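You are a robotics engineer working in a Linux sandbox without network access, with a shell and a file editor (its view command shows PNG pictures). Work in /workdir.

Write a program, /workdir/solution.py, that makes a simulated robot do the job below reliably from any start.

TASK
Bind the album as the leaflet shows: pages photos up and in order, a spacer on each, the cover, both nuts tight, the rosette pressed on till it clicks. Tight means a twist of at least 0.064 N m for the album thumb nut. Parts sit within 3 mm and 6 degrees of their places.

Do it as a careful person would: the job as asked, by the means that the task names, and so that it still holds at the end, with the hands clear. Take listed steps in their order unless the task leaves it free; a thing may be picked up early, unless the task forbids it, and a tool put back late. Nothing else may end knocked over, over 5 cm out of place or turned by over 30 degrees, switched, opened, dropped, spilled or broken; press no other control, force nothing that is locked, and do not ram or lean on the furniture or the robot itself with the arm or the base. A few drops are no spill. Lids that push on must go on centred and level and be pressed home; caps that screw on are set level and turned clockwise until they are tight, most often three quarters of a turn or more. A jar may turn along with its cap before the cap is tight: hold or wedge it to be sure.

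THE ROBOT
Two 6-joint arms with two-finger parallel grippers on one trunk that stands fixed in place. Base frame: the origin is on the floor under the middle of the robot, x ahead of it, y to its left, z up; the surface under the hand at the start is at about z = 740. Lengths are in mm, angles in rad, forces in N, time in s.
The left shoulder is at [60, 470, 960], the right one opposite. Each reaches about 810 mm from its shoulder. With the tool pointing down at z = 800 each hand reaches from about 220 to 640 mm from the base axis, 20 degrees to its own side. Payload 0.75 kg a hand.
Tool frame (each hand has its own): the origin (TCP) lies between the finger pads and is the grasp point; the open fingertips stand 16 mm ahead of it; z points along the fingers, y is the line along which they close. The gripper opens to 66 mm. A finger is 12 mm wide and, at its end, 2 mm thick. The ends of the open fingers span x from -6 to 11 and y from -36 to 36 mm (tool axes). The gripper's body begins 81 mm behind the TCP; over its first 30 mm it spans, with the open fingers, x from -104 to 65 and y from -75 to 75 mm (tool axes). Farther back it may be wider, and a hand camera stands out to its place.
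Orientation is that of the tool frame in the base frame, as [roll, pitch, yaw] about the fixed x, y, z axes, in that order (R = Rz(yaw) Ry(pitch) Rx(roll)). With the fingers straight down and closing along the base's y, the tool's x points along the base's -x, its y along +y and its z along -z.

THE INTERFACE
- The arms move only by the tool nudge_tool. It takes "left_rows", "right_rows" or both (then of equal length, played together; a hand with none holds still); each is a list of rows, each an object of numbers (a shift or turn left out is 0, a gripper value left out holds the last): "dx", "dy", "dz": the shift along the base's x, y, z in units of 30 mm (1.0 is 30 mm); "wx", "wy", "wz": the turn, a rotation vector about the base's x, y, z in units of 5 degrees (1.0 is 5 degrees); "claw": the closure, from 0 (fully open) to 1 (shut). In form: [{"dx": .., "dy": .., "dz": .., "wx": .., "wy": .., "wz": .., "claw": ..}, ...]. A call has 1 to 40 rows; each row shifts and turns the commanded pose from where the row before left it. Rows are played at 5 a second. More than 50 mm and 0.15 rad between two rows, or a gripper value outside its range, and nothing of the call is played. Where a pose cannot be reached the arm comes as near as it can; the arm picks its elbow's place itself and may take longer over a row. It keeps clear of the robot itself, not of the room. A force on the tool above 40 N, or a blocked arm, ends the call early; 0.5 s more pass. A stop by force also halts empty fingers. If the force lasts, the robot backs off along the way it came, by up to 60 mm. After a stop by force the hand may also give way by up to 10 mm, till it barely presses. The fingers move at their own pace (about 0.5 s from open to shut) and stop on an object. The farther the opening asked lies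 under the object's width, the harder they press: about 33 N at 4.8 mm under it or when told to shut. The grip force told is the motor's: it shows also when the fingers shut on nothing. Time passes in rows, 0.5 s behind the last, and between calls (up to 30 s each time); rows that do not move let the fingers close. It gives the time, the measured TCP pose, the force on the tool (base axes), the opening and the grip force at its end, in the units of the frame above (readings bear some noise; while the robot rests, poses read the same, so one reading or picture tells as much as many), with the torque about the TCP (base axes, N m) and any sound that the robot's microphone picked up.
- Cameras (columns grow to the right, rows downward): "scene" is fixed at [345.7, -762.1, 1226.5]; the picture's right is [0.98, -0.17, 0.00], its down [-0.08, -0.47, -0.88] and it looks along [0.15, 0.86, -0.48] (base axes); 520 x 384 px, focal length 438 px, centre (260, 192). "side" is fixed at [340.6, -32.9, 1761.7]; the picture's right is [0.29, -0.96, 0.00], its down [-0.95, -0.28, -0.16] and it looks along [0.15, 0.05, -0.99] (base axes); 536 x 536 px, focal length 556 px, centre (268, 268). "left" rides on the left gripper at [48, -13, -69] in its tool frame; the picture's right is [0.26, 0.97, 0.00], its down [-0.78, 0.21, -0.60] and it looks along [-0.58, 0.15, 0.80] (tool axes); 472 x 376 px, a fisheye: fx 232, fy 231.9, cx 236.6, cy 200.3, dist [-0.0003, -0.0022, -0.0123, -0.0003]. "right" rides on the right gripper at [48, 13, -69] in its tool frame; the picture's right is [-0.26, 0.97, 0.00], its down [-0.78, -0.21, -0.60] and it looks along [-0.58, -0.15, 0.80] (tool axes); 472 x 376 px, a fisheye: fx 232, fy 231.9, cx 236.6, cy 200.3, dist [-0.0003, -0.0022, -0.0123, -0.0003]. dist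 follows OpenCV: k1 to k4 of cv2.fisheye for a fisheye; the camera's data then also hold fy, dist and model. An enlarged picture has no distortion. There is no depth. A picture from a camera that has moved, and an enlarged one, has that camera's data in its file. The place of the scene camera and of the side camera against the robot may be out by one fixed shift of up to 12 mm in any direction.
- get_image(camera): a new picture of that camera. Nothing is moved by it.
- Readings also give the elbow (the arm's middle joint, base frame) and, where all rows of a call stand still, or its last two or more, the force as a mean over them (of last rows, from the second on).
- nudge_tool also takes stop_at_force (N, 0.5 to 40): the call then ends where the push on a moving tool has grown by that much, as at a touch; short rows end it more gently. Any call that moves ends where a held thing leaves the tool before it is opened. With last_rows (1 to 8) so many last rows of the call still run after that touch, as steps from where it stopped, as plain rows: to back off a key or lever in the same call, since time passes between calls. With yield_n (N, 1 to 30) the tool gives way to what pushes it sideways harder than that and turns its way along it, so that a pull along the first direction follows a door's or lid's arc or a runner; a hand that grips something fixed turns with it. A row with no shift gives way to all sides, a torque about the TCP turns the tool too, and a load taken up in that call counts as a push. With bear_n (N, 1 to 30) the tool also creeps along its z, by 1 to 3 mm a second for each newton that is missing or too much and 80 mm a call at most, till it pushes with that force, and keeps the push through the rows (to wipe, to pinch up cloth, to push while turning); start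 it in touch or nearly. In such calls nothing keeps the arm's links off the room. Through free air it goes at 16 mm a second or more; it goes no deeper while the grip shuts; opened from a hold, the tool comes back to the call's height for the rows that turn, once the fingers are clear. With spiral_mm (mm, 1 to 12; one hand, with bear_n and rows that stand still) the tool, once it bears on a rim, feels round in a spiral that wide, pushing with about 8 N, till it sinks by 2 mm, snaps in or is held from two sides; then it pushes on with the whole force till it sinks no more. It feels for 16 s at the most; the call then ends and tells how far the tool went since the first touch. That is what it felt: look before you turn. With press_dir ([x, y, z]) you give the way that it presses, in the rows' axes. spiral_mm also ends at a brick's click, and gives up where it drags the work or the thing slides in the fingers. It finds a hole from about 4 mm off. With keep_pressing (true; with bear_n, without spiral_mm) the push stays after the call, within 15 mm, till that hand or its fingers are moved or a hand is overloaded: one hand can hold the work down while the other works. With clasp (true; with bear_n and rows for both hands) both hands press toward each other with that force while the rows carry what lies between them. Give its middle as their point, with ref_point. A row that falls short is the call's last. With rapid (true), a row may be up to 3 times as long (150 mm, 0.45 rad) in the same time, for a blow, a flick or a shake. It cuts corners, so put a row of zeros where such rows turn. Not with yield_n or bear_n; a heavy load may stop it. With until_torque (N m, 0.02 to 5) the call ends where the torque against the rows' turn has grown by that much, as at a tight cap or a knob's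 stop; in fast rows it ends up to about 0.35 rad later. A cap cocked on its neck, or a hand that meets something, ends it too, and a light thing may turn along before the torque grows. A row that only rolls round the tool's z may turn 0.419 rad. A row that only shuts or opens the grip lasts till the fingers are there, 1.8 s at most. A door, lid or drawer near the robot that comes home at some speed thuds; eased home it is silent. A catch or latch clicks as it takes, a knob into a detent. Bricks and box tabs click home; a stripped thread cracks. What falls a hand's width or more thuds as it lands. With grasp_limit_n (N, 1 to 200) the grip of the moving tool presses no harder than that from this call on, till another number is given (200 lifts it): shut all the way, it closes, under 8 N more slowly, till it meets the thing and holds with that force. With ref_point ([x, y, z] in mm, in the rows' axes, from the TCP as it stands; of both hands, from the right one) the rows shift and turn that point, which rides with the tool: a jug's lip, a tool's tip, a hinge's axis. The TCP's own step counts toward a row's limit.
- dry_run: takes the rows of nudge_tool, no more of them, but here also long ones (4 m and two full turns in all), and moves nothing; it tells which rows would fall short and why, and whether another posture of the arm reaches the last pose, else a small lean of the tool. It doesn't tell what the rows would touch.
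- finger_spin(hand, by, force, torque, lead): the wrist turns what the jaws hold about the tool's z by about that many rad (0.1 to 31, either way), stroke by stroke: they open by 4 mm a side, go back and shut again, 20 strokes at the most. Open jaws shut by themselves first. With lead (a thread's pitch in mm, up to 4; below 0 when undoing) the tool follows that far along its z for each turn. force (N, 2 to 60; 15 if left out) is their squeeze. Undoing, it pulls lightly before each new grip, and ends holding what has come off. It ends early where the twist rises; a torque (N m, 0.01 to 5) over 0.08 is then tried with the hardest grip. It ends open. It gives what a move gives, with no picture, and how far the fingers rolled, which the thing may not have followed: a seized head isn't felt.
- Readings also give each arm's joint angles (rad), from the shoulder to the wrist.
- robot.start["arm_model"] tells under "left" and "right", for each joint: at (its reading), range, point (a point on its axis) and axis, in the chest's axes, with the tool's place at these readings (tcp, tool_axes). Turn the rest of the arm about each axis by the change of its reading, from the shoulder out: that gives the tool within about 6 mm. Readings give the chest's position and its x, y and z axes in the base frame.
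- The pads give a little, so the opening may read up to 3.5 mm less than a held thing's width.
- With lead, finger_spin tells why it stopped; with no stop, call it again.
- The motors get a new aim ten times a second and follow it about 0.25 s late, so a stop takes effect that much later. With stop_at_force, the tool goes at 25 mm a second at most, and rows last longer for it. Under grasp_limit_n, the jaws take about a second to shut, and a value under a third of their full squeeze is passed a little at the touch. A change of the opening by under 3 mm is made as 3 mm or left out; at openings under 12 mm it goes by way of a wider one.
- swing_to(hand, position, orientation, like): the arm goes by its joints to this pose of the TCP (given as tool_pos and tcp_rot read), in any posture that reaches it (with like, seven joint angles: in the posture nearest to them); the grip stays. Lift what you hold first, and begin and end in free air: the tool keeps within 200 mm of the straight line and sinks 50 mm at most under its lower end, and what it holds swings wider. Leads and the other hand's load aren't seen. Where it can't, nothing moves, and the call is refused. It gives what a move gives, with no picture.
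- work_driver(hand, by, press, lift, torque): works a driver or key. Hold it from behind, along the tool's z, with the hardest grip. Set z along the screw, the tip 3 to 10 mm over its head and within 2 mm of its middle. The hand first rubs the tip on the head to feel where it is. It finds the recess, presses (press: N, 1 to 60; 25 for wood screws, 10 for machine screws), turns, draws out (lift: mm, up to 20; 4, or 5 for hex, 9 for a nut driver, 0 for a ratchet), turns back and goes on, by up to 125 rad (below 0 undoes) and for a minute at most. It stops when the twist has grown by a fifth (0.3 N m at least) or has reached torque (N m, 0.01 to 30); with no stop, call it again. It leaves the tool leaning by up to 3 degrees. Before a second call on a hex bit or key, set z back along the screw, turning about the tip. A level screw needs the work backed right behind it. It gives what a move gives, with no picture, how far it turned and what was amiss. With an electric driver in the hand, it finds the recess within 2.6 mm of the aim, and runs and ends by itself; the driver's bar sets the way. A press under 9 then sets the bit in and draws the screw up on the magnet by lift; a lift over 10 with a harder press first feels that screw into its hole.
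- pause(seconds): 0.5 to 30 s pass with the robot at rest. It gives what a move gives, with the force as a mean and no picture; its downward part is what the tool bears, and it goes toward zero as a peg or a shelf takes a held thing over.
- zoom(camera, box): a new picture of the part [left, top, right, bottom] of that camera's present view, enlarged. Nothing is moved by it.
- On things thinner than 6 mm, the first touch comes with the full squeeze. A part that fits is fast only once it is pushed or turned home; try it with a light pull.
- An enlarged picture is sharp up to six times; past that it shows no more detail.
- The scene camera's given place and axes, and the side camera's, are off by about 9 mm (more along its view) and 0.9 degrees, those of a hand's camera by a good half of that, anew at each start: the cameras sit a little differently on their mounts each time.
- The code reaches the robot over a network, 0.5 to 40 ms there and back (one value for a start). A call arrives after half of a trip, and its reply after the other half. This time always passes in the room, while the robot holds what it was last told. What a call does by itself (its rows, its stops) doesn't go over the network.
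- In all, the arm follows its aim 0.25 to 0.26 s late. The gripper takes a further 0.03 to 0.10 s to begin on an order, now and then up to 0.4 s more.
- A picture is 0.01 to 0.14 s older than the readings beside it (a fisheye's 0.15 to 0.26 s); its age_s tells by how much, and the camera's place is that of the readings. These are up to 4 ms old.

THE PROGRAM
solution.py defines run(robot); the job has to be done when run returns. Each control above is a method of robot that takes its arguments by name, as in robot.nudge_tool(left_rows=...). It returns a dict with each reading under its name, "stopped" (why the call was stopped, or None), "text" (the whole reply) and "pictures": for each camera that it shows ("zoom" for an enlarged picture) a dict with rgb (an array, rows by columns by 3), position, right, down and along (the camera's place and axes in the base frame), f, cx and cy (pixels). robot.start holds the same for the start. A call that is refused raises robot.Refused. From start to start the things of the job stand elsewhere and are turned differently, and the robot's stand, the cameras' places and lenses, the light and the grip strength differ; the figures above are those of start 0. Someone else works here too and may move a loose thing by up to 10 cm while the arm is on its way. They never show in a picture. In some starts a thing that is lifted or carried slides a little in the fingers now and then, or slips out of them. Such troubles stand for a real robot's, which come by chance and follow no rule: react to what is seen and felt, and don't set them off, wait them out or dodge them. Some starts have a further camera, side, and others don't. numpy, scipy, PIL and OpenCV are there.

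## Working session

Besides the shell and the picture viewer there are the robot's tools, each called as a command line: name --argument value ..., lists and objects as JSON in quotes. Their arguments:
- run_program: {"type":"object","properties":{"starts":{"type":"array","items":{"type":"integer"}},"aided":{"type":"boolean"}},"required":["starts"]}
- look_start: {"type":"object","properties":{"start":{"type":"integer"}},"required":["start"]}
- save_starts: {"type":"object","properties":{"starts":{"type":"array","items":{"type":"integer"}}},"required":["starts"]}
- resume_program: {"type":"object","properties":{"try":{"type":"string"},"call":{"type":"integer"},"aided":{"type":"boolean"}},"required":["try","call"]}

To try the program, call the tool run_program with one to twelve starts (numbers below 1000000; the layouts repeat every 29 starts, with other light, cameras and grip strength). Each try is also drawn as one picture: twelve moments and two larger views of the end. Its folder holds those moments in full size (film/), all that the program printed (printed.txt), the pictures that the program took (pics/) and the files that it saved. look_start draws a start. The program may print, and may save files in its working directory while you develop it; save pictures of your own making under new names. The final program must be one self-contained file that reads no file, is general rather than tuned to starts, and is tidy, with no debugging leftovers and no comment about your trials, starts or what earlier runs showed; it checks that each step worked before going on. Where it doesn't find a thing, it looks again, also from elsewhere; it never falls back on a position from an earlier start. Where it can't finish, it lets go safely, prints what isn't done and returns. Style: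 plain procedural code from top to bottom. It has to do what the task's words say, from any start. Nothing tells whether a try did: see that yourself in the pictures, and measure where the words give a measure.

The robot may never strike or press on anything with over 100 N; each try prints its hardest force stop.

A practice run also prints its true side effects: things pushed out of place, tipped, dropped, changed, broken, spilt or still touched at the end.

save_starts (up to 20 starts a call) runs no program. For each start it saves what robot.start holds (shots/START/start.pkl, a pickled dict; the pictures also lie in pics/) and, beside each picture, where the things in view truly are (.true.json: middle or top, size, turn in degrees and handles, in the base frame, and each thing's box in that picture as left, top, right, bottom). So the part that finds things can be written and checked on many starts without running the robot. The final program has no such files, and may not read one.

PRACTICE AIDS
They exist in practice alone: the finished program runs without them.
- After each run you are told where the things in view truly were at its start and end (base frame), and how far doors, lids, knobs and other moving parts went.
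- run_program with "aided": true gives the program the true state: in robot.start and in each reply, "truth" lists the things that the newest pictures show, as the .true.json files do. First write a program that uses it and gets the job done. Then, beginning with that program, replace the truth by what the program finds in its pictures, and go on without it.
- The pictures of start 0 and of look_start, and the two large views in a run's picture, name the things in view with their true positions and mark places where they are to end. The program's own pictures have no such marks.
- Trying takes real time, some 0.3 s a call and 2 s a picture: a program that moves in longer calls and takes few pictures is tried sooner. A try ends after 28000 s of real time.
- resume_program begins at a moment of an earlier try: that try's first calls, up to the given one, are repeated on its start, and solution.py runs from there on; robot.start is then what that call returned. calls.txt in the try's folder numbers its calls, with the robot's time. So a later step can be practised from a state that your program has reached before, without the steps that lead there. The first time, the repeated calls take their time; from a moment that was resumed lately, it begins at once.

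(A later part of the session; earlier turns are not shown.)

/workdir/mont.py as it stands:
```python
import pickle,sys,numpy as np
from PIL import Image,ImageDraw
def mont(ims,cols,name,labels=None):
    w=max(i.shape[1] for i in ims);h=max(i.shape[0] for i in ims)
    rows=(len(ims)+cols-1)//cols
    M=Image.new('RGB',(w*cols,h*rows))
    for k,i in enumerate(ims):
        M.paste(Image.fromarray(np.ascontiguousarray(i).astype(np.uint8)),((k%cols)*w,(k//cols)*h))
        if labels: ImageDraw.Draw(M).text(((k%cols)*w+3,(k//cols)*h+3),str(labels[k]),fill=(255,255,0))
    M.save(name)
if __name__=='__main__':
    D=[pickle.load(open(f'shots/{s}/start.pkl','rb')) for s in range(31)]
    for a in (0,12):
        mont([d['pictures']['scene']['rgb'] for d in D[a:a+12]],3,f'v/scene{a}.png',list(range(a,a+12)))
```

View /workdir/v/a.png

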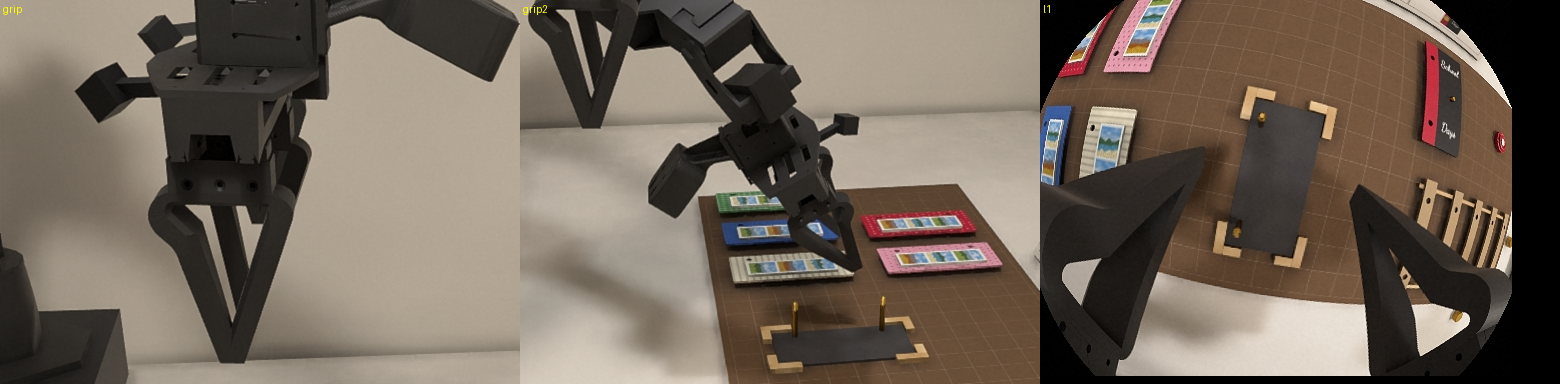

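```bash
cd /workdir; cat > kin.py <<'E'
import numpy as np
from scipy.spatial.transform import Rotation as Rot
J=[0,1,3,4,5,6]
def rotv(v): return Rot.from_rotvec(v).as_matrix()
def T_(R,p):
    T=np.eye(4);T[:3,:3]=R;T[:3,3]=p;return T
def model(start,h):
    m=start['arm_model'][h]
    U,_,V=np.linalg.svd(np.array(m['tool_axes']).T)
    c=np.array(start['chest position'])
    ax=np.array(m['axis'])[J];ax/=np.linalg.norm(ax,axis=1)[:,None]
    return dict(at=np.array(m['at'])[J],pt=np.array(m['point'])[J]+c,ax=ax,T0=T_(U@V,np.array(m['tcp'])+c),rng=np.array(m['range'])[J])
def fk(m,q,jac=False):
    T=np.eye(4);A=[];P=[]
    for i in range(6):
        A.append(T[:3,:3]@m['ax'][i]);P.append(T[:3,:3]@m['pt'][i]+T[:3,3])
        R=rotv(m['ax'][i]*(q[i]-m['at'][i]))
        T=T@T_(R,m['pt'][i]-R@m['pt'][i])
    T=T@m['T0']
    if jac:
        A=np.array(A);P=np.array(P)
        return T,np.vstack([np.cross(A,T[:3,3]-P).T,A.T])
    return T
def err(T,G): return np.r_[G[:3,3]-T[:3,3],Rot.from_matrix(G[:3,:3]@T[:3,:3].T).as_rotvec()]
def ik(m,G,q):
    q=q.copy();W=np.array([1,1,1,200,200,200.])
    for it in range(60):
        T,Jm=fk(m,q,True);e=err(T,G)*W;Jm=Jm*W[:,None]
        if abs(e).max()<1e-3:break
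        d=np.linalg.solve(Jm.T@Jm+np.eye(6)*1,Jm.T@e)
        q+=d*min(1,0.3/abs(d).max())
    return q,abs(e).max()
def pose(r,h): return T_(Rot.from_euler('xyz',r[h+'_tcp_rot']).as_matrix(),r[h+'_tool_pos'])
def jq(r,h): return np.array(r[h+'_joint angles'])[J]
E
python3 -c "
from kin import *
import pickle
np.set_printoptions(precision=4,suppress=True,linewidth=200)
s=pickle.load(open('shots/0/start.pkl','rb'));m=model(s,'left')
L=pickle.load(open('runs/004_start0/log.pkl','rb'))
C=T_(Rot.from_euler('y',-30,degrees=True).as_matrix()@Rot.from_euler('z',180,degrees=True).as_matrix()@Rot.from_euler('xyz',[np.pi,0,np.pi]).as_matrix(),[505,50,860])
for tag,r in L[2:]:
    if tag[0]=='d': C[{'x':0,'y':1,'z':2}[tag[1]],3]+=2*int(tag[2:])
    q=jq(r,'left');c,e=ik(m,C,q)
    print(tag,err(fk(m,q),pose(r,'left'))[:3].round(1),((c-q)*1000).round(1),np.round(np.array(r['left_force']),1), (fk(m,q,True)[1].T@np.r_[np.array(r['left_force'])/1000,r['left_torque']]).round(2))
for k in range(6):
  s=pickle.load(open(f'shots/{k}/start.pkl','rb'))
  for h in ['left','right']:
    m=model(s,h);P=m['pt'];print(k,h,np.linalg.norm(np.diff(np.vstack([P,m['T0'][:3,3]]),axis=0),axis=1), fk(m,np.zeros(6))[:3].ravel())
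"
```

```text
swing [0.1 0.4 0.1] [ -3.9  -5.  -19.6  -1.7  -1.4 -10.2] [-6.5  6.4  0.7] [-0.23  0.78  2.44  0.42  1.85  0.05]
still [0.1 0.2 0. ] [ -3.9  -5.  -19.6   0.3  -1.4 -10.2] [-6.1  7.2  0.8] [-0.76  0.76  2.51  0.27  1.98  0.05]
pause [ 0.1  0.2 -0.1] [ -3.9  -6.  -17.6   0.3  -0.4 -10.2] [-5.6  6.2  1.1] [-0.5   0.38  2.02  0.24  1.66  0.05]
dx1 [ 0.  -0.3  0.1] [ -4.7  -4.8 -20.5   2.6   2.5 -10.7] [-6.8  7.9  1.8] [-0.69  0.11  2.26  0.16  1.94  0.01]
dx1 [-0.6 -0.6  0.2] [ -3.6  -6.5 -19.4   4.9   5.4 -10.3] [-6.4  8.6  0.4] [-1.13  0.88  2.7   0.15  1.97  0.  ]
dx1 [ 0.2  0.3 -0.3] [ -3.4  -4.2 -19.6   3.2   7.4  -8.9] [-7.4  8.7  1. ] [-0.65  0.45  2.53  0.14  1.87 -0.06]
dx1 [-0.2  0.2 -0. ] [ -4.2  -4.8 -20.9   5.5   8.5 -11.5] [-8.3  9.1  1. ] [-0.51  0.5   2.71  0.26  1.99 -0.  ]
dx1 [-0.3  0.2 -0.5] [ -4.9  -2.4 -22.3   4.8   6.7 -12.1] [-7.3 10.1  0.2] [-1.38  0.99  3.    0.11  2.12 -0.01]
dx-1 [-0.   0.   0.7] [ -2.2  -9.8 -11.9   2.5   3.5  -6.5] [-0.9 -0.9  1.6] [ 0.76 -0.99 -0.58  0.05 -0.14  0.01]
dx-1 [ 0.3 -0.   0.9] [  0.6 -15.2  -8.6   0.2   0.4  -5.9] [ 2.8 -3.8  1.4] [ 0.46 -1.18 -1.55 -0.12 -0.76  0.  ]
dx-1 [0.2 0.1 0.7] [  3.4 -20.5  -4.4  -1.1  -1.6  -3.3] [ 4.4 -5.6  1.1] [ 0.54 -1.28 -2.11 -0.12 -1.17  0.07]
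dx-1 [0.  0.3 0.4] [  2.3 -25.8  -4.5  -1.4  -0.5  -4.7] [ 5.  -5.8  0.1] [ 0.33 -0.77 -1.94 -0.12 -1.21  0.09]
dx-1 [-0.3 -0.4 -0.4] [  2.1 -29.   -1.6  -1.7  -3.4  -5.2] [ 6.2 -7.  -0.1] [ 0.47 -0.91 -2.4  -0.21 -1.61  0.01]
dy1 [-0.2 -0.6  0.2] [ -0.2 -35.2   1.2  -2.9  -6.4  -4.4] [ 7.1 -9.7 -1.6] [ 1.23 -0.3  -2.61 -0.04 -2.03  0.03]
dy1 [-0.5 -0.2 -0.1] [ -2.6 -41.3   0.9  -4.   -5.3  -3.6] [  8.9 -10.5  -2.7] [ 0.81  0.12 -2.75 -0.13 -2.24  0.05]
dy1 [ 0.1  0.  -0. ] [ -4.  -40.4   0.3  -3.2  -5.2  -2.9] [  8.1 -11.3  -2.1] [ 1.56 -0.29 -3.04 -0.04 -2.41  0.  ]
dy1 [ 0.1  0.7 -0.2] [ -6.3 -39.3  -2.3  -3.4  -4.   -2.2] [  7.7 -10.1  -3.2] [ 1.15  0.51 -2.36  0.03 -2.09  0.05]
dy1 [ 0.1 -0.8  0.4] [ -4.7 -40.2  -2.1  -2.5  -6.7  -1.6] [  8.6 -11.7  -3.1] [ 1.51  0.24 -2.92  0.04 -2.45  0.04]
dy-1 [-0.1 -0.5  1.1] [ -0.3 -34.3 -13.3  -1.4  -1.   -2.2] [ 4.1 -4.7 -3. ] [ 0.36  1.07 -0.72  0.07 -0.99  0.02]
dy-1 [-0.2 -0.5 -0.2] [  2.  -26.4 -17.7  -0.2   2.8  -2.9] [-2.7  3.5 -2.7] [-0.33  1.91  1.93  0.32  0.67  0.02]
dy-1 [-0.2 -0.7 -0. ] [  4.4 -20.3 -15.1   1.    1.7  -3.6] [-4.6  5.1 -1.1] [-0.27  1.25  2.08  0.29  1.08 -0.01]
dy-1 [ 0.2  0.2 -0.2] [  2.8 -14.2 -19.8   2.1   6.6  -4.4] [-4.7  5.5  0. ] [-0.36  0.62  1.79  0.14  1.11 -0.05]
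dy-1 [ 0.1  0.3 -0.3] [  3.1  -8.  -17.6   1.3   5.6  -5.2] [-6.7  8.5  1.1] [-0.9   0.33  2.38  0.11  1.79 -0.01]
dz1 [ 0.3 -0.2  0.1] [  3.1 -10.5 -19.7   1.8   5.7  -3.9] [-5.4  7.6  0.3] [-1.03  0.62  2.21  0.05  1.54 -0.01]
dz1 [-0.   0.2 -0.4] [  3.1 -13.1 -14.9   1.3   2.9  -3.5] [-4.7  6.4 -1.6] [-0.81  1.62  2.49  0.18  1.37 -0.  ]
dz1 [0.2 0.  0.1] [  3.1 -15.6 -17.1   0.8   5.1  -2.2] [-3.   3.2 -1.3] [-0.06  1.05  1.42  0.19  0.63 -0.02]
dz1 [-0.   0.1 -0.3] [  3.1 -18.1 -17.4   2.3   4.3  -4.8] [-4.4  5.1 -1.5] [-0.33  1.46  2.16  0.25  1.12 -0.03]
dz1 [-0.1  0.3 -0.1] [  3.1 -20.5 -16.7   1.7   5.5  -2.5] [-4.4  4.3 -1.7] [ 0.04  1.48  2.03  0.28  0.97 -0.04]
dz-1 [ 0.2 -0.1  0.3] [  3.1 -18.1 -14.4  -0.7  -0.7   0.2] [ 0.   0.2 -0.4] [-0.11  0.32  0.25 -0.01  0.12 -0.02]
dz-1 [-0.   0.2 -0.4] [  3.1 -15.6 -10.1  -2.2  -4.9   2.8] [-3.6  3.8  0.2] [-0.3   0.61  1.51  0.17  1.17  0.02]
dz-1 [-0.2  0.1 -0.7] [  3.1 -13.1  -7.9  -3.7  -4.1   0.5] [ 0.6 -1.5  1. ] [ 0.31 -0.57 -0.56  0.05 -0.15  0.04]
dz-1 [-0.2  0.1 -0.6] [  3.1 -10.5  -5.7  -4.2  -4.3   1.1] [ 0.6 -1.3  2.2] [ 0.19 -1.26 -0.91 -0.07 -0.12  0.05]
dz-1 [ 0.4 -0.2  1.1] [  2.1 -10.   -5.6  -3.7  -5.4   0.8] [ 1.1 -0.8  2.3] [-0.22 -1.36 -0.98 -0.18 -0.13  0.05]
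0 left [ 48.1    305.8782 199.9863 100.0173 104.8096  94.9079] [   1.        0.0006   -0.0008  119.4781   -0.0006    1.        0.      469.9881    0.0008   -0.        1.     1759.5534]
0 right [ 48.     305.8158 200.0556  99.9264 104.7151  95.0132] [   1.       -0.0007   -0.0007  119.4763    0.0007    1.        0.     -469.9481    0.0007   -0.        1.     1759.4656]
1 left [ 48.     305.805  200.0093  99.9687 104.7128  95.0106] [   1.        0.0009   -0.0008  119.3906   -0.0009    1.        0.      469.8844    0.0008   -0.        1.     1759.6593]
1 right [ 48.1    305.884  199.9516 100.0144 104.7138  95.0128] [   1.       -0.0007   -0.0009  119.5186    0.0007    1.       -0.0001 -470.197     0.0009    0.0001    1.     1759.7231]
2 left [ 48.1    305.8636 199.9532 100.0939 104.717   95.0146] [   1.        0.0007   -0.0009  119.5128   -0.0007    1.        0.      470.1759    0.0009   -0.        1.     1759.797 ]
2 right [ 48.     305.8829 200.0122  99.9362 104.7111  95.0095] [   1.       -0.001    -0.0007  119.5063    0.001     1.       -0.0001 -469.9263    0.0007    0.0001    1.     1759.6962]
3 left [ 48.1    305.862  200.018   99.9865 104.8177  94.9144] [   1.        0.0008   -0.0006  119.7587   -0.0008    1.        0.      470.233     0.0006   -0.        1.     1759.6362]
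3 right [ 48.     305.7983 200.0672 100.0429 104.7141  95.0109] [   1.       -0.0007   -0.0006  119.7646    0.0007    1.       -0.     -469.7959    0.0006    0.        1.     1759.6851]
4 left [ 48.1    305.8221 200.0265  99.9545 104.7151  95.0142] [   1.        0.0007   -0.0008  119.3564   -0.0007    1.        0.      470.0433    0.0008   -0.        1.     1759.6787]
4 right [ 48.     305.8527 199.9803 100.0026 104.7106  95.0095] [   1.       -0.0009   -0.0008  119.4118    0.0009    1.       -0.     -470.0327    0.0008    0.        1.     1759.6998]
5 left [ 48.     305.8432 200.0329 100.0242 104.8151  95.0109] [   1.        0.0007   -0.0007  119.427    -0.0007    1.        0.0001  470.0423    0.0007   -0.        1.     1759.7696]
5 right [ 48.     305.8354 200.0119  99.9958 104.8119  95.0089] [   1.       -0.0009   -0.0007  119.3032    0.0009    1.       -0.     -469.9092    0.0007    0.        1.     1759.7079]
```

```bash
cd /workdir; cat > base0.py <<'E'
import pickle,time
S={}
LOG=[]
def init(robot):
    S['robot']=robot;S['r']=robot.start
    for h in ('left','right'):
        S[h]=dict(m=model(robot.start,h),qc=jq(robot.start,h))
def tool(yaw,lean):
    return rotv([0,0,np.radians(yaw)])@rotv([0,-np.radians(lean),0])@np.diag([1.,-1,-1])
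def seed(h,G):
    m=S[h]['m'];best=None
    for q7 in (-2.2,0,2.2):
        q,e=ik(m,G,np.array([0.5,0.4,1.4,0,1.2,q7]))
        q[5]=(q[5]+np.pi)%(2*np.pi)-np.pi
        if e<0.1 and abs(q[3])<1.6: return q
    raise Exception('ik')
def play(h,qs,claw=None,**kw):
    a=S[h];rows=[];T=fk(a['m'],a['qc'])
    for q in qs:
        G=fk(a['m'],q);e=err(T,G);T=G
        row=dict(zip(['dx','dy','dz','wx','wy','wz'],map(float,np.r_[e[:3]/30,np.degrees(e[3:])/5])))
        if claw is not None: row['claw']=claw
        rows.append(row)
    for i in range(0,len(rows),40):
        r=S['robot'].nudge_tool(**{h+'_rows':rows[i:i+40]},**kw)
        if r['stopped']: print('STOP',r['stopped'])
    a['qc']=qs[-1].copy();S['r']=r
    return r
def goq(h,q,**kw):
    a=S[h];n=1
    while True:
        qs=[a['qc']+(q-a['qc'])*k/n for k in range(n+1)]
        E=np.array([err(fk(a['m'],u),fk(a['m'],v)) for u,v in zip(qs,qs[1:])])
        if np.linalg.norm(E[:,:3],axis=1).max()<30 and np.linalg.norm(E[:,3:],axis=1).max()<0.14:break
        n+=1
    return play(h,qs[1:],**kw)
def swing(h,G):
    q=seed(h,G)
    r=S['robot'].swing_to(hand=h,position=[float(v) for v in G[:3,3]],orientation=[float(v) for v in Rot.from_matrix(G[:3,:3]).as_euler('xyz')],like=[float(v) for v in np.insert(q,2,0)])
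    S[h]['qc']=q;S['r']=r
    return r
def rec(tag,h,pic=False):
    d=dict(tag=tag,h=h,qc=S[h]['qc'].copy(),r={k:v for k,v in S['r'].items() if k!='pictures'})
    if pic: d['pic']=S['robot'].get_image(camera=h)['pictures'][h]
    LOG.append(d)
E
cat > exp.py <<'E'
def run(robot):
    init(robot)
    try:
        for h,s in (('right',-1),('left',1)):
            rec('start',h,True)
            swing(h,T_(tool(0,20),[330,s*300,950]));rec('park',h,True)
        for h,s in (('left',1),('right',-1)):
            for x,y,z,lean,yaw in [(480,200,950,30,0),(480,250,860,33,0),(630,230,860,33,0),(630,230,810,33,0),(480,330,810,33,0),(480,170,810,33,0),(500,50,860,33,0),(500,50,820,33,0),(500,20,820,36,0),(500,50,820,10,0),(500,50,820,35,-40),(500,50,820,35,-70),(350,0,820,33,0),(350,0,820,0,0),(350,200,820,0,-40)]:
                goq(h,seed(h,T_(tool(s*yaw,lean),[x,s*y,z]))) if lean!=10 else goq(h,seed(h,T_(tool(s*-30,15),[x,s*y,z])))
                rec('pose',h,True)
            q0=seed(h,T_(tool(0,33),[500,s*50,840]))
            goq(h,q0)
            for j,st in enumerate([4,10,8,5,5,5]):
                for k in [1,2,3,4,3,2,1,0,-1,-2,-3,-4,-3,-2,-1,0]:
                    q=q0.copy();q[j]+=k*st/1000
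                    goq(h,q);rec(f'sweep{j}',h,h=='left')
            swing(h,T_(tool(0,20),[330,s*300,950]))
    finally:
        pickle.dump(dict(log=LOG,start=robot.start),open('log.pkl','wb'))
E
cat kin.py base0.py exp.py > solution.py
```

```text
(no output)
```

run_program --starts '[0]' --aided true

```text
start 0: the program ran to its end; ended at 234 s after 360 calls; force stops 0; side effects: alb back tipped; picture: runs/005_start0/film.png
truly, at the start (base frame, mm): red album page middle [635.0, 295.0, 755.0], turned -90.0 degrees; spacer strip middle [480.0, -100.0, 754.0], turned -90.0 degrees; cream album page middle [480.0, 205.0, 755.0], turned -90.0 degrees; spacer strip middle [480.0, -148.0, 754.0], turned -90.0 degrees; green album page middle [480.0, 385.0, 755.0], turned -90.0 degrees; spacer strip middle [480.0, -196.0, 754.0], turned -90.0 degrees; pink album page middle [635.0, 205.0, 755.0], turned -90.0 degrees; spacer strip middle [480.0, -244.0, 754.0], turned -90.0 degrees; blue album page middle [480.0, 295.0, 755.0], turned -90.0 degrees; spacer strip middle [480.0, -292.0, 754.0], turned -90.0 degrees; album front cover middle [635.0, -105.0, 757.0], turned -90.0 degrees; album thumb nut middle [374.0, -260.0, 746.0], turned 38.0 degrees; album thumb nut middle [501.0, -356.0, 746.0], turned 167.0 degrees; red rosette middle [633.0, -242.0, 752.0], turned 150.0 degrees; album back cover middle [505.0, 50.0, 765.0], turned -90.0 degrees; brown project board middle [560.0, 50.0, 746.0], turned -90.0 degrees
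truly, at the end (base frame, mm): red album page middle [636.0, 292.0, 755.0], turned -90.0 degrees; spacer strip middle [482.0, -103.0, 754.0], turned -90.0 degrees; cream album page middle [481.0, 202.0, 755.0], turned -90.0 degrees; spacer strip middle [482.0, -151.0, 754.0], turned -90.0 degrees; green album page middle [481.0, 382.0, 755.0], turned -90.0 degrees; spacer strip middle [482.0, -199.0, 754.0], turned -90.0 degrees; pink album page middle [636.0, 202.0, 755.0], turned -90.0 degrees; spacer strip middle [482.0, -247.0, 754.0], turned -90.0 degrees; blue album page middle [481.0, 292.0, 755.0], turned -90.0 degrees; spacer strip middle [482.0, -295.0, 754.0], turned -90.0 degrees; album front cover middle [637.0, -108.0, 757.0], turned -90.0 degrees; album thumb nut middle [374.0, -260.0, 746.0], turned 38.0 degrees; album thumb nut middle [501.0, -356.0, 746.0], turned 167.0 degrees; red rosette middle [635.0, -245.0, 752.0], turned 150.0 degrees; album back cover middle [402.0, 8.0, 749.0], turned -77.0 degrees; grey basket middle [560.0, -550.0, 780.0], turned 180.0 degrees
```

```bash
cd /workdir; R=$(ls -d runs/* | tail -1); echo $R; cat $R/printed.txt; ls $R/pics | wc -l; ls -la $R
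```

```text
runs/005_start0
268
total 72356
drwxr-xr-x 4 agent agent     4096 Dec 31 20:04 .
drwxr-xr-x 5 agent agent     4096 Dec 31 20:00 ..
-rw-r--r-- 1 agent agent     7846 Jan  1  1970 calls.txt
drwxr-xr-x 2 agent agent     4096 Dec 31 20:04 film
-rw-r--r-- 1 agent agent  1286479 Jan  1  1970 film.png
-rw-r--r-- 1 agent agent 72757331 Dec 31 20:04 log.pkl
drwxr-xr-x 2 agent agent    12288 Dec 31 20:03 pics
-rw-r--r-- 1 agent agent        0 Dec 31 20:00 printed.txt
-rw-r--r-- 1 agent agent     4418 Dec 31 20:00 solution.py
```

```bash
cd /workdir; python3 -c "
import pickle
from mont import *
L=pickle.load(open('runs/005_start0/log.pkl','rb'))['log']
P=[l for l in L if l['tag']=='pose']
mont([l['pic']['rgb'] for l in P[:15]],4,'v/a.png',[str(i)+str(l['r']['left_tool_pos']) for i,l in enumerate(P[:15])])
"; df -h /workdir | tail -1
```

```text
/dev/vda        252G  1.6G   80G   2% /
```

View /workdir/v/a.png

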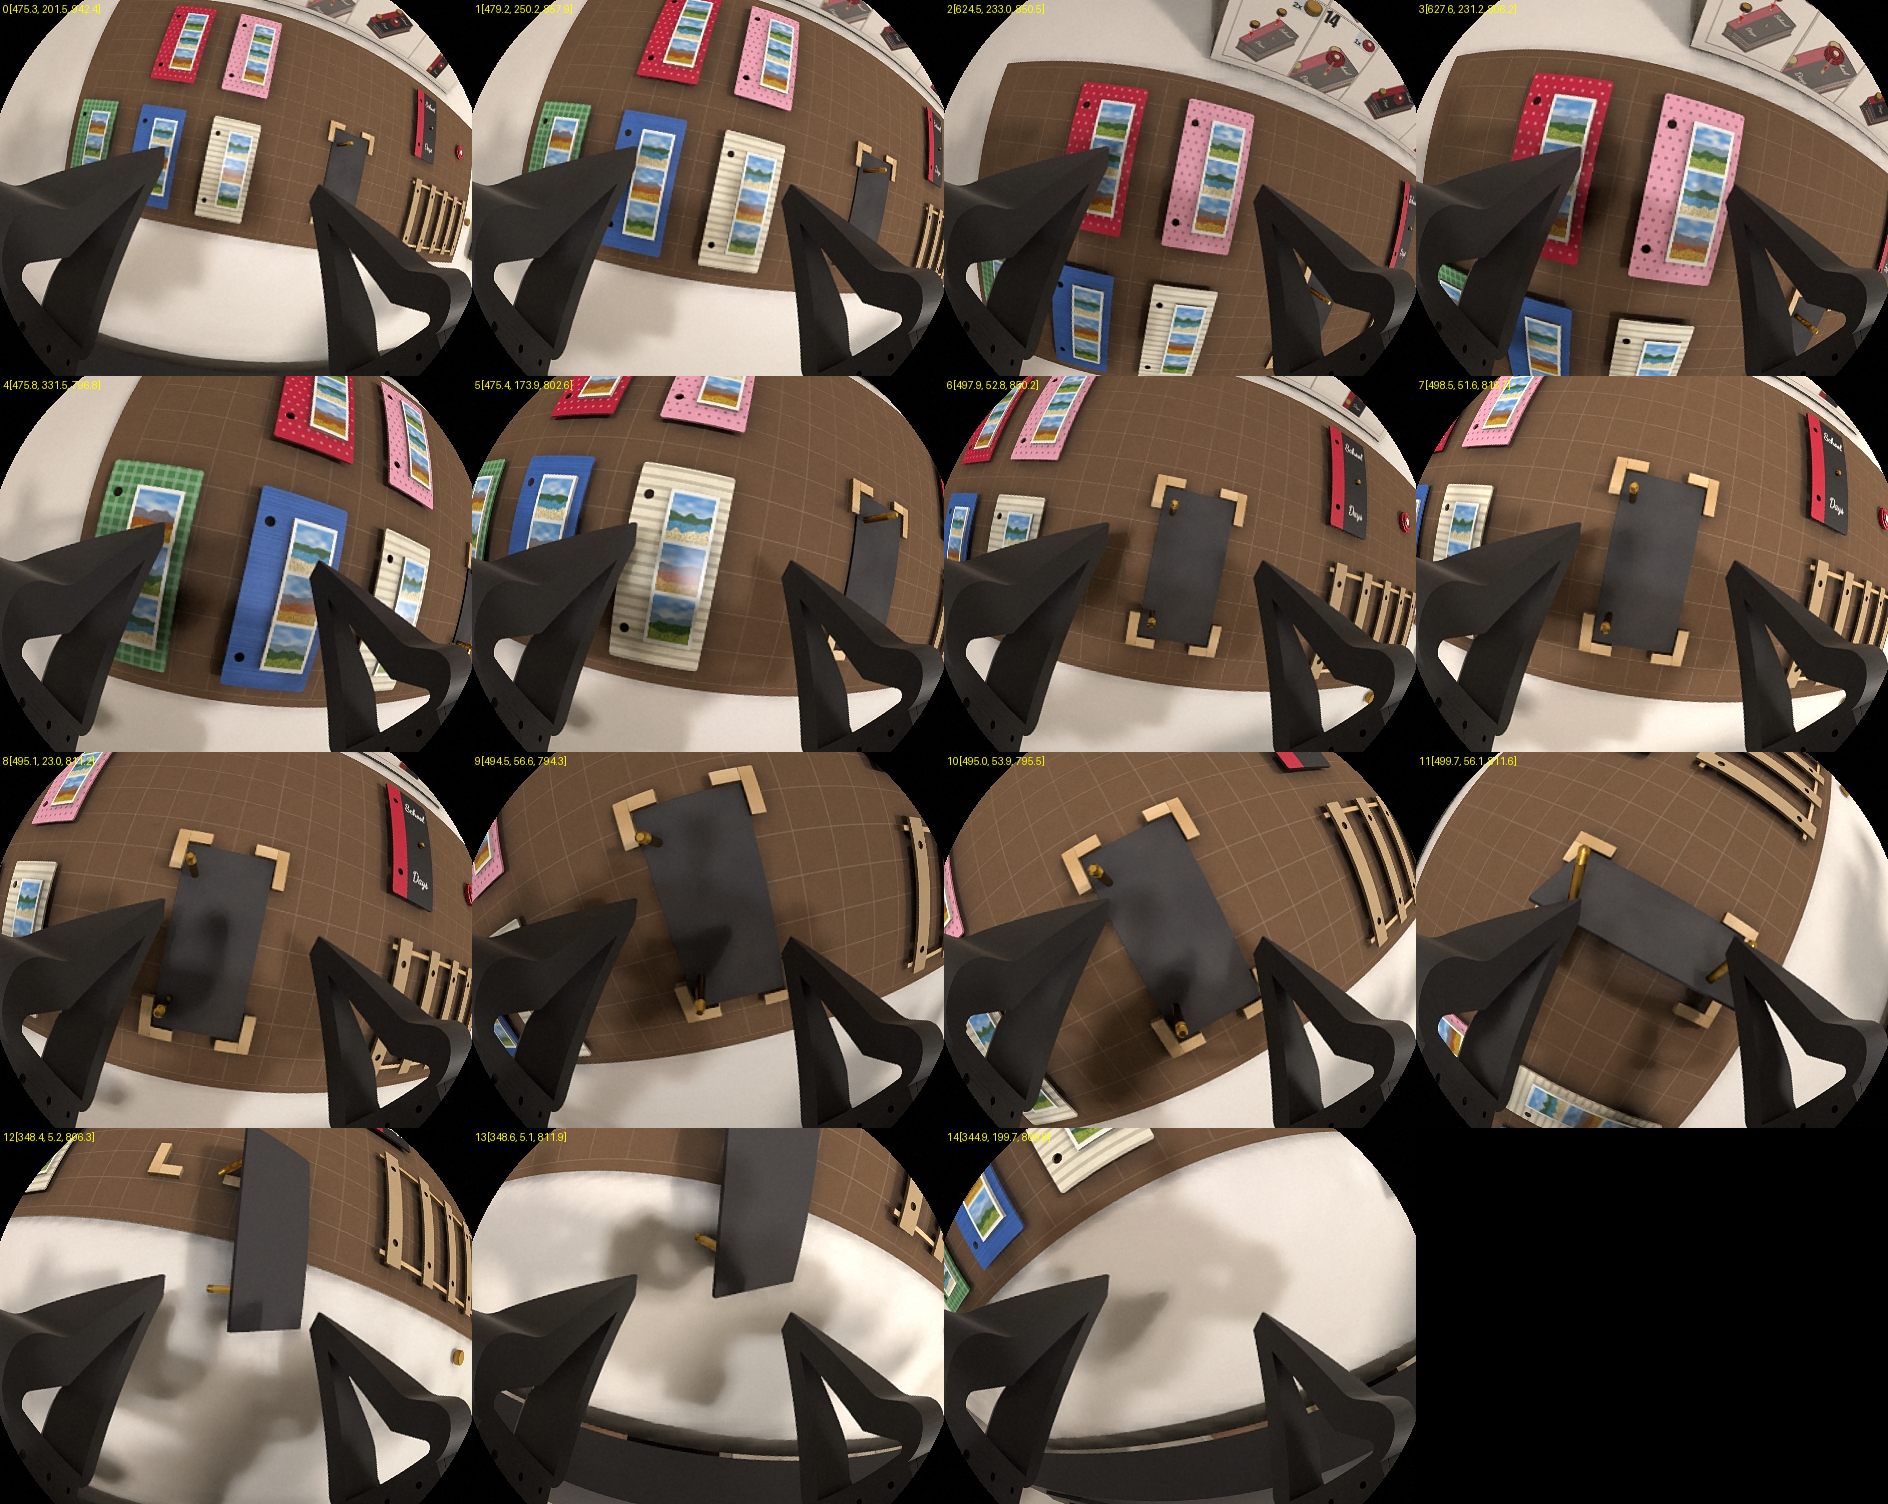

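```bash
cd /workdir; cat > vis0.py <<'E'
import cv2,numpy as np
from kin import *
def campose(p):
    U,_,V=np.linalg.svd(np.array([p['right'],p['down'],p['along']]).T)
    return T_(U@V,p['position'])
def project(p,C,P):
    X=(P-C[:3,3])@C[:3,:3]
    if 'dist' in p:
        r=np.hypot(X[...,0],X[...,1])+1e-9;t=np.arctan2(r,X[...,2]);k=p['dist'];t2=t*t
        s=t*(1+t2*(k[0]+t2*(k[1]+t2*(k[2]+t2*k[3]))))/r
        s=np.where(t<1.15,s,1e3)
        return np.stack([p['f']*s*X[...,0]+p['cx']-.5,p['fy']*s*X[...,1]+p['cy']-.5],-1)
    z=np.maximum(X[...,2],1e-3)
    return np.stack([p['f']*X[...,0]/z+p['cx']-.5,p['f']*X[...,1]/z+p['cy']-.5],-1)
def sample(img,uv):
    uv=uv.astype(np.float32)
    return cv2.remap(img,uv[...,0],uv[...,1],cv2.INTER_CUBIC,borderMode=cv2.BORDER_CONSTANT)
def topview(p,C,z,x0,x1,y0,y1,res):
    xs=np.arange(x1,x0,-res);ys=np.arange(y1,y0,-res)
    P=np.stack(np.broadcast_arrays(xs[:,None],ys[None,:],z),-1).astype(float)
    return sample(p['rgb'],project(p,C,P))
E
python3 -c "
from vis0 import *
import pickle,json
from mont import *
L=pickle.load(open('runs/005_start0/log.pkl','rb'))['log']
out=[]
for l in L[:5]+L[10:11]:
    p=l['pic'];t=topview(p,campose(p),746,350,770,-380,480,1.).copy()
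    cv2.rectangle(t,(50,50),(810,370),(0,255,0),1);out.append(t)
mont(out,2,'v/a.png')
p=json.load(open('runs/003_start0/pics/006_zoom.json'));print(p)
"
```

```text
{'position': [340.6, -32.9, 1761.7], 'right': [0.286, -0.9582, 0.0], 'down': [-0.9456, -0.2823, -0.1618], 'along': [0.155, 0.0463, -0.9868], 'f': 2126.7, 'cx': -371.4, 'cy': 260.3, 'age_s': 0.091}
```

View /workdir/v/a.png

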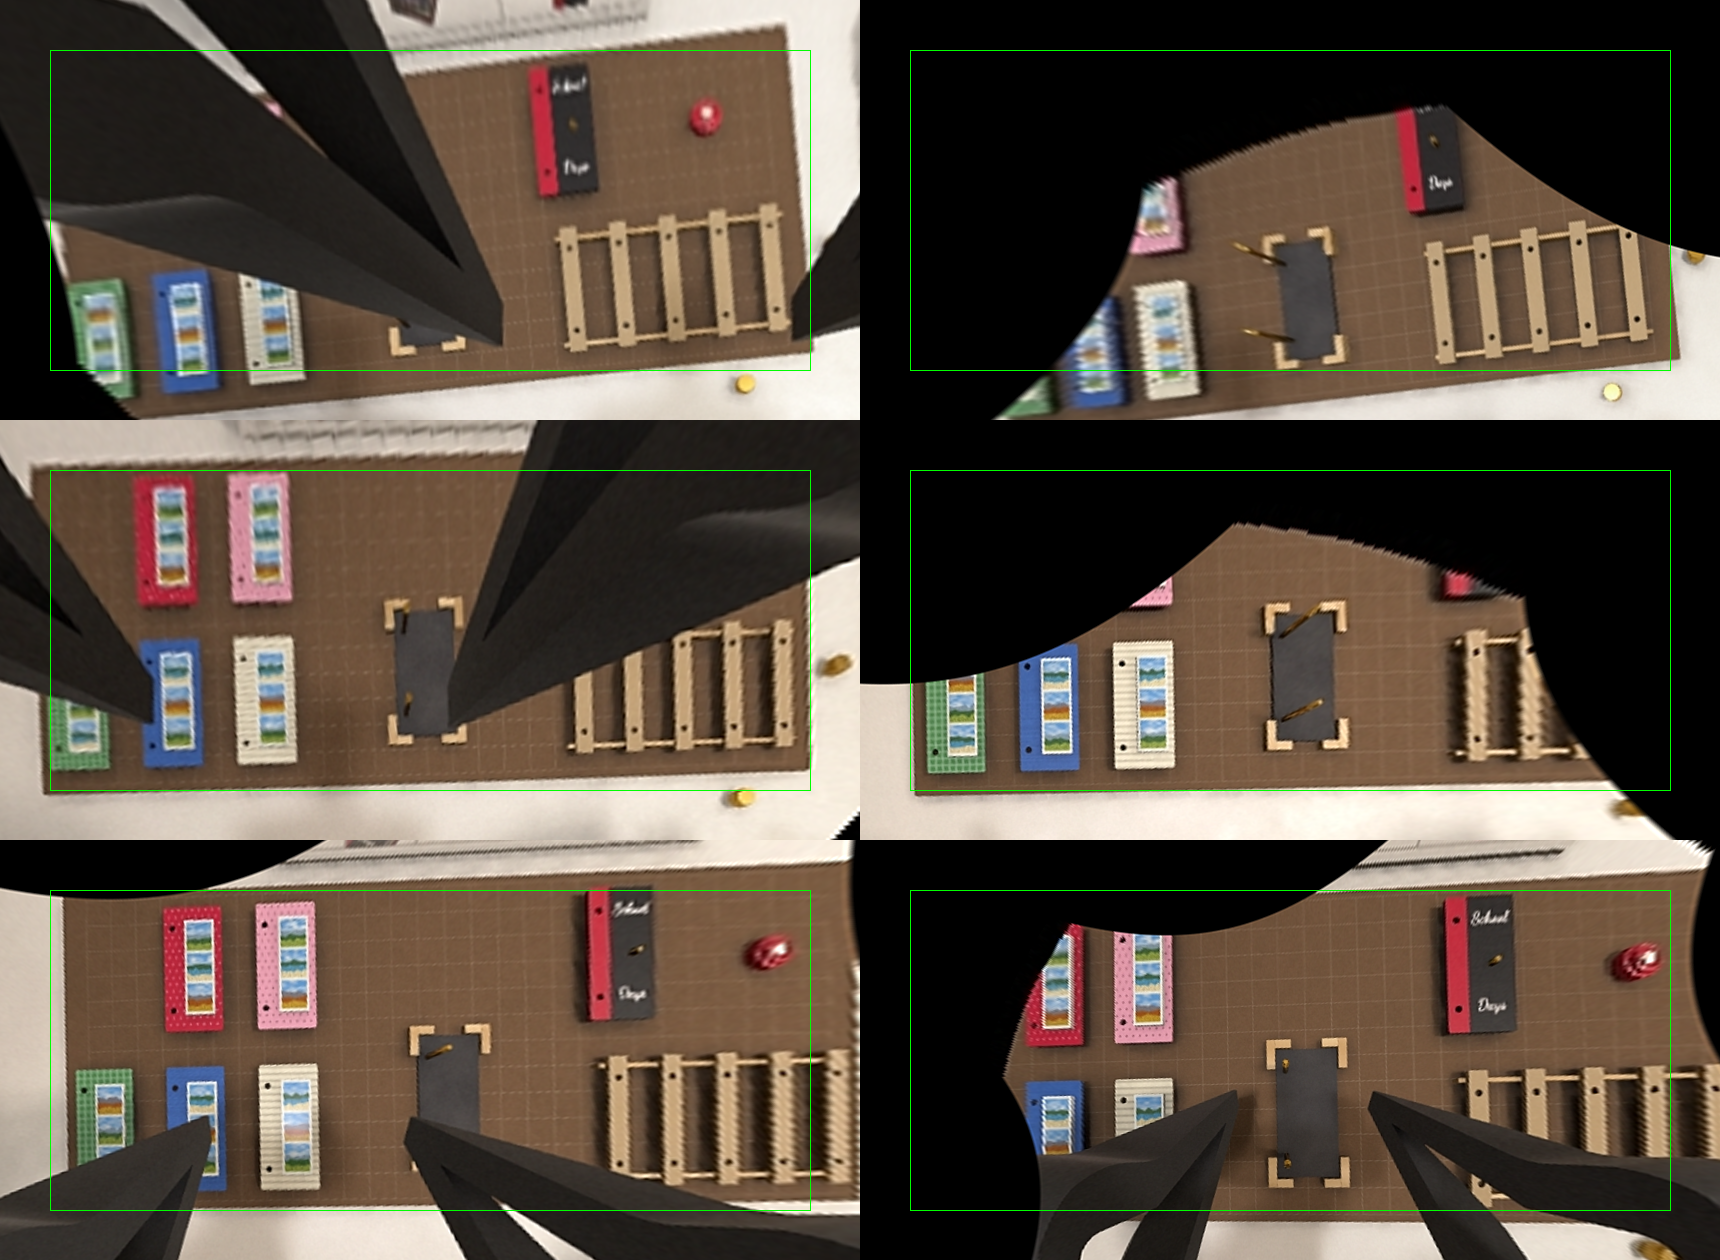

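```bash
cd /workdir; cat > vis1.py <<'E'
from vis0 import *
def brown(rgb):
    f=cv2.GaussianBlur(rgb.astype(np.float32),(0,0),0.8)+1
    r,g,b=f[...,0],f[...,1],f[...,2]
    return (r/g>1.15)&(r/g<1.7)&(g/b>1.1)&(g/b<1.75)&(r>40)&(r<190)
def solve(p,C,P,Tn,uv,w,iters=6,sig=1.0,prior=None):
    # move camera so that lines through P along Tn pass the pixels uv
    for it in range(iters):
        a=project(p,C,P);t=project(p,C,P+Tn*0.5)-a;t/=np.linalg.norm(t,axis=1)[:,None]+1e-9
        n=np.stack([-t[:,1],t[:,0]],1)
        r=((uv-a)*n).sum(1);Jm=[]
        for k in range(6):
            d=np.zeros(6);d[k]=1e-2 if k<3 else 1e-4
            Jm.append(((project(p,T_(rotv(d[3:])@C[:3,:3],C[:3,3]+d[:3]),P)-a)*n).sum(1)/d[k])
        Jm=np.array(Jm).T
        s=max(sig,1.5*np.median(abs(r)))
        W=w/(1+(r/s)**2)**2
        H=Jm.T@(Jm*W[:,None])
        d=np.linalg.solve(H+np.diag([1e-3]*3+[10]*3),Jm.T@(W*r))
        C=T_(rotv(d[3:])@C[:3,:3],C[:3,3]+d[:3])
    return C,r,H
def profiles(img,p,C,P,Tn,N,offs,along):
    Q=P[:,None,None]+N[:,None,None]*offs[None,:,None,None]+Tn[:,None,None]*along[None,None,:,None]
    uv=project(p,C,Q).reshape(len(P),-1,2)
    v=sample(img,uv)
    return v.reshape(len(P),len(offs),len(along),*v.shape[2:]).mean(2)
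def peak(v,offs):
    k=np.clip(v.argmax(1),1,len(offs)-2);i=np.arange(len(v))
    a,b,c=v[i,k-1],v[i,k],v[i,k+1]
    ok=(b>=a)&(b>=c)
    return offs[k]+(offs[1]-offs[0])*np.clip(0.5*(a-c)/np.minimum(a-2*b+c,-1e-9),-1,1),b*ok
def outline(p,C,reach):
    P=[];N=[]
    for s in (-1,1):
        for y in np.arange(-370,371,10):P.append([160*s,y,746]);N.append([s,0,0])
        for x in np.arange(-150,151,10):P.append([x,380*s,746]);N.append([0,s,0])
    P=np.array(P,float);N=np.array(N,float);Tn=np.cross([0,0,1],N)
    f=p['rgb'].astype(np.float32)
    img=np.dstack([brown(p['rgb']),(f.min(2)>95)&(f.min(2)>0.68*f.max(2))]).astype(np.float32)
    offs=np.linspace(-reach-12,reach+12,int(2*reach+25))
    v=profiles(img,p,C,P,Tn,N,offs,np.array([-2.,0,2]))
    from scipy.ndimage import correlate1d
    k=np.r_[np.ones(8),np.zeros(9)]/8
    sc=correlate1d(v[...,0],k,axis=1,mode='constant')*correlate1d(v[...,1],k[::-1],axis=1,mode='constant')
    o,b=peak(sc,offs);ok=b>0.5
    return solve(p,C,P[ok],Tn[ok],project(p,C,(P+N*o[:,None])[ok]),np.ones(ok.sum()),10,1.5)
def gridpts(gx=10,gy=0):
    P=[];N=[]
    for x in np.arange(-160+gx,151,20):
        for y in np.arange(-355,360,10):P.append([x,y,746]);N.append([1,0,0])
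    for y in np.arange(-360+gy,361,20):
        for x in np.arange(-145,150,10):P.append([x,y,746]);N.append([0,1,0])
    P=np.array(P,float);N=np.array(N,float);return P,N,np.cross([0,0,1],N)
def ridge(p):
    L=np.log(p['rgb'].astype(np.float32).sum(2)+10)
    m=cv2.erode(brown(p['rgb']).astype(np.uint8),np.ones((5,5))).astype(np.float32)
    return np.clip(cv2.GaussianBlur(L,(0,0),0.7)-cv2.GaussianBlur(L,(0,0),2.2),-.1,.1)*m
def grid(p,C,R,reach,G):
    P,N,Tn=G
    a=project(p,C,P);sc=np.linalg.norm(project(p,C,P+N)-a,axis=1)
    h,w=R.shape
    ok=(a[:,0]>3)&(a[:,0]<w-4)&(a[:,1]>3)&(a[:,1]<h-4)&(sc>0.45)
    P,N,Tn=P[ok],N[ok],Tn[ok]
    offs=np.linspace(-reach,reach,int(reach*8)+1)
    o,b=peak(profiles(R,p,C,P,Tn,N,offs,np.linspace(-3,3,9)),offs)
    ok=b>0.008
    return solve(p,C,P[ok],Tn[ok],project(p,C,(P+N*o[:,None])[ok]),np.ones(ok.sum()),6,0.4)
E
cat > t1.py <<'E'
from vis1 import *
import pickle,json
from mont import *
np.set_printoptions(precision=3,suppress=True,linewidth=200)
L=pickle.load(open('runs/005_start0/log.pkl','rb'))['log']
out=[]
G=gridpts()
for l in L[4:6]+L[10:11]:
    p=l['pic'];C=campose(p);C[:2,3]-=[560,50]
    for reach in (50,25,10): C,r,H=outline(p,C,reach);print(len(r),np.median(abs(r)))
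    out.append(topview(p,C,746,-180,180,-400,400,1.).copy())
    R=ridge(p)
    for reach in (9,6,3,2): C,r,H=grid(p,C,R,reach,G);print(' g',len(r),np.median(abs(r)),(abs(r)<.5).mean())
    t=topview(p,C,746,-180,180,-400,400,1.).copy()
    for u in (out[-1],t):cv2.rectangle(u,(20,20),(780,340),(0,255,0),1)
    out.append(t)
mont(out,2,'v/a.png')
E
python3 t1.py
```

```text
141 0.12729421534381613
144 0.11749897755494253
143 0.11062078731394138
 g 811 2.4390506516945476 0.1442663378545006
 g 684 1.4927603142648598 0.26900584795321636
 g 405 0.40058188911391346 0.5654320987654321
 g 316 0.21824449083355052 0.7310126582278481
92 0.1488363860515019
85 0.11565239306079349
83 0.1071371198360152
 g 667 2.9307930209345843 0.1424287856071964
 g 487 1.4538807968234446 0.21149897330595482
 g 350 0.731892835338523 0.37714285714285717
 g 278 0.4155429925237193 0.5503597122302158
65 0.11168676422760981
69 0.5188648187251008
64 0.10268523749057845
 g 768 3.1614924176348236 0.07682291666666667
 g 642 2.113524524093134 0.1308411214953271
 g 409 1.040285824756312 0.27383863080684595
 g 315 0.5766903939579522 0.43174603174603177
```

View /workdir/v/a.png

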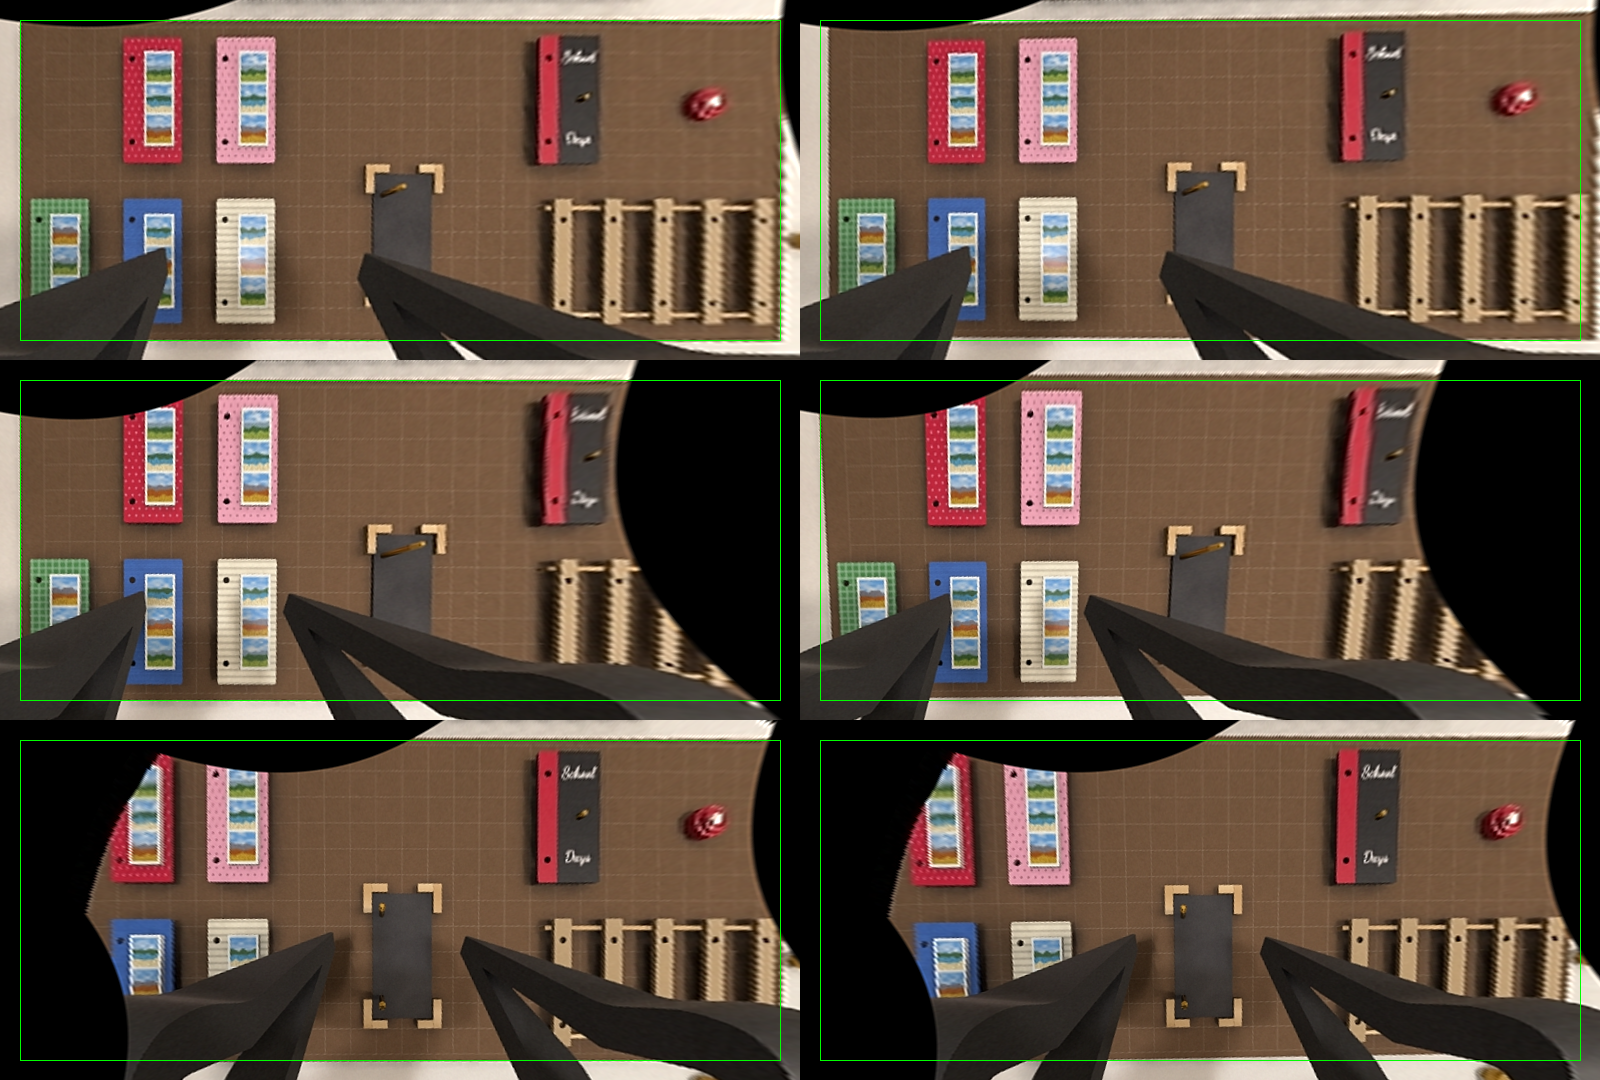

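```bash
cd /workdir; cat > t2.py <<'E'
from vis1 import *
import pickle,json
from scipy.signal import find_peaks
np.set_printoptions(precision=1,suppress=True,linewidth=200)
L=pickle.load(open('runs/005_start0/log.pkl','rb'))['log']
for l in L[4:6]+L[2:3]+L[0:1]:
    p=l['pic'];C=campose(p);C[:2,3]-=[560,50]
    for reach in (50,25,10): C,r,H=outline(p,C,reach)
    R=ridge(p);q=dict(p);q['rgb']=R
    t=topview(q,C,746,-180,180,-400,400,.25)
    xs=np.arange(180,-180,-.25);ys=np.arange(400,-400,-.25)
    a=t.mean(1);b=t.mean(0)
    print(xs[find_peaks(a,height=a.max()*.25,distance=30)[0]]);print(ys[find_peaks(b,height=b.max()*.2,distance=30)[0]])
E
python3 t2.py
```

```text
[ 127.5  102.    76.2   50.8   25.2   -0.5  -26.   -51.5  -77.  -102.2 -152.8]
[ 356.   330.8  305.2  203.   192.   101.8   76.2   51.    41.5   31.5   -1.2  -27.   -34.8  -52.2  -77.2 -103.2 -119.5 -135.  -183.2 -205.5 -231.8 -280.5]
[ 127.2  101.5   75.8   50.    24.5   12.5   -1.2  -26.8  -52.   -77.5 -153. ]
[ 356.2  331.   305.5  203.8  191.8  102.    76.5   51.2   32.8   25.    -1.2  -26.8  -35.5  -52.   -76.5 -103.2 -121.2 -132.  -214.2]
[ 103.2   77.8   52.5    1.2  -23.   -75.  -100.8 -126.8 -151. ]
[ 303.2  202.8  101.8   75.8   51.    -1.2  -26.2  -52.2  -62.8  -76.8  -86.2 -102.5 -133.2 -181.5 -230.5 -279.2 -326.5]
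[ 129.2  104.2   78.2   53.    27.8   15.     1.8  -22.2  -75.5 -101.  -127.2 -151. ]
[ 210.5  120.2  -14.   -24.2  -50.8  -75.5 -101.2 -126.2 -177.5 -189.5 -204.  -229.  -241.5 -255.  -279.5 -327.2 -356.8]
```

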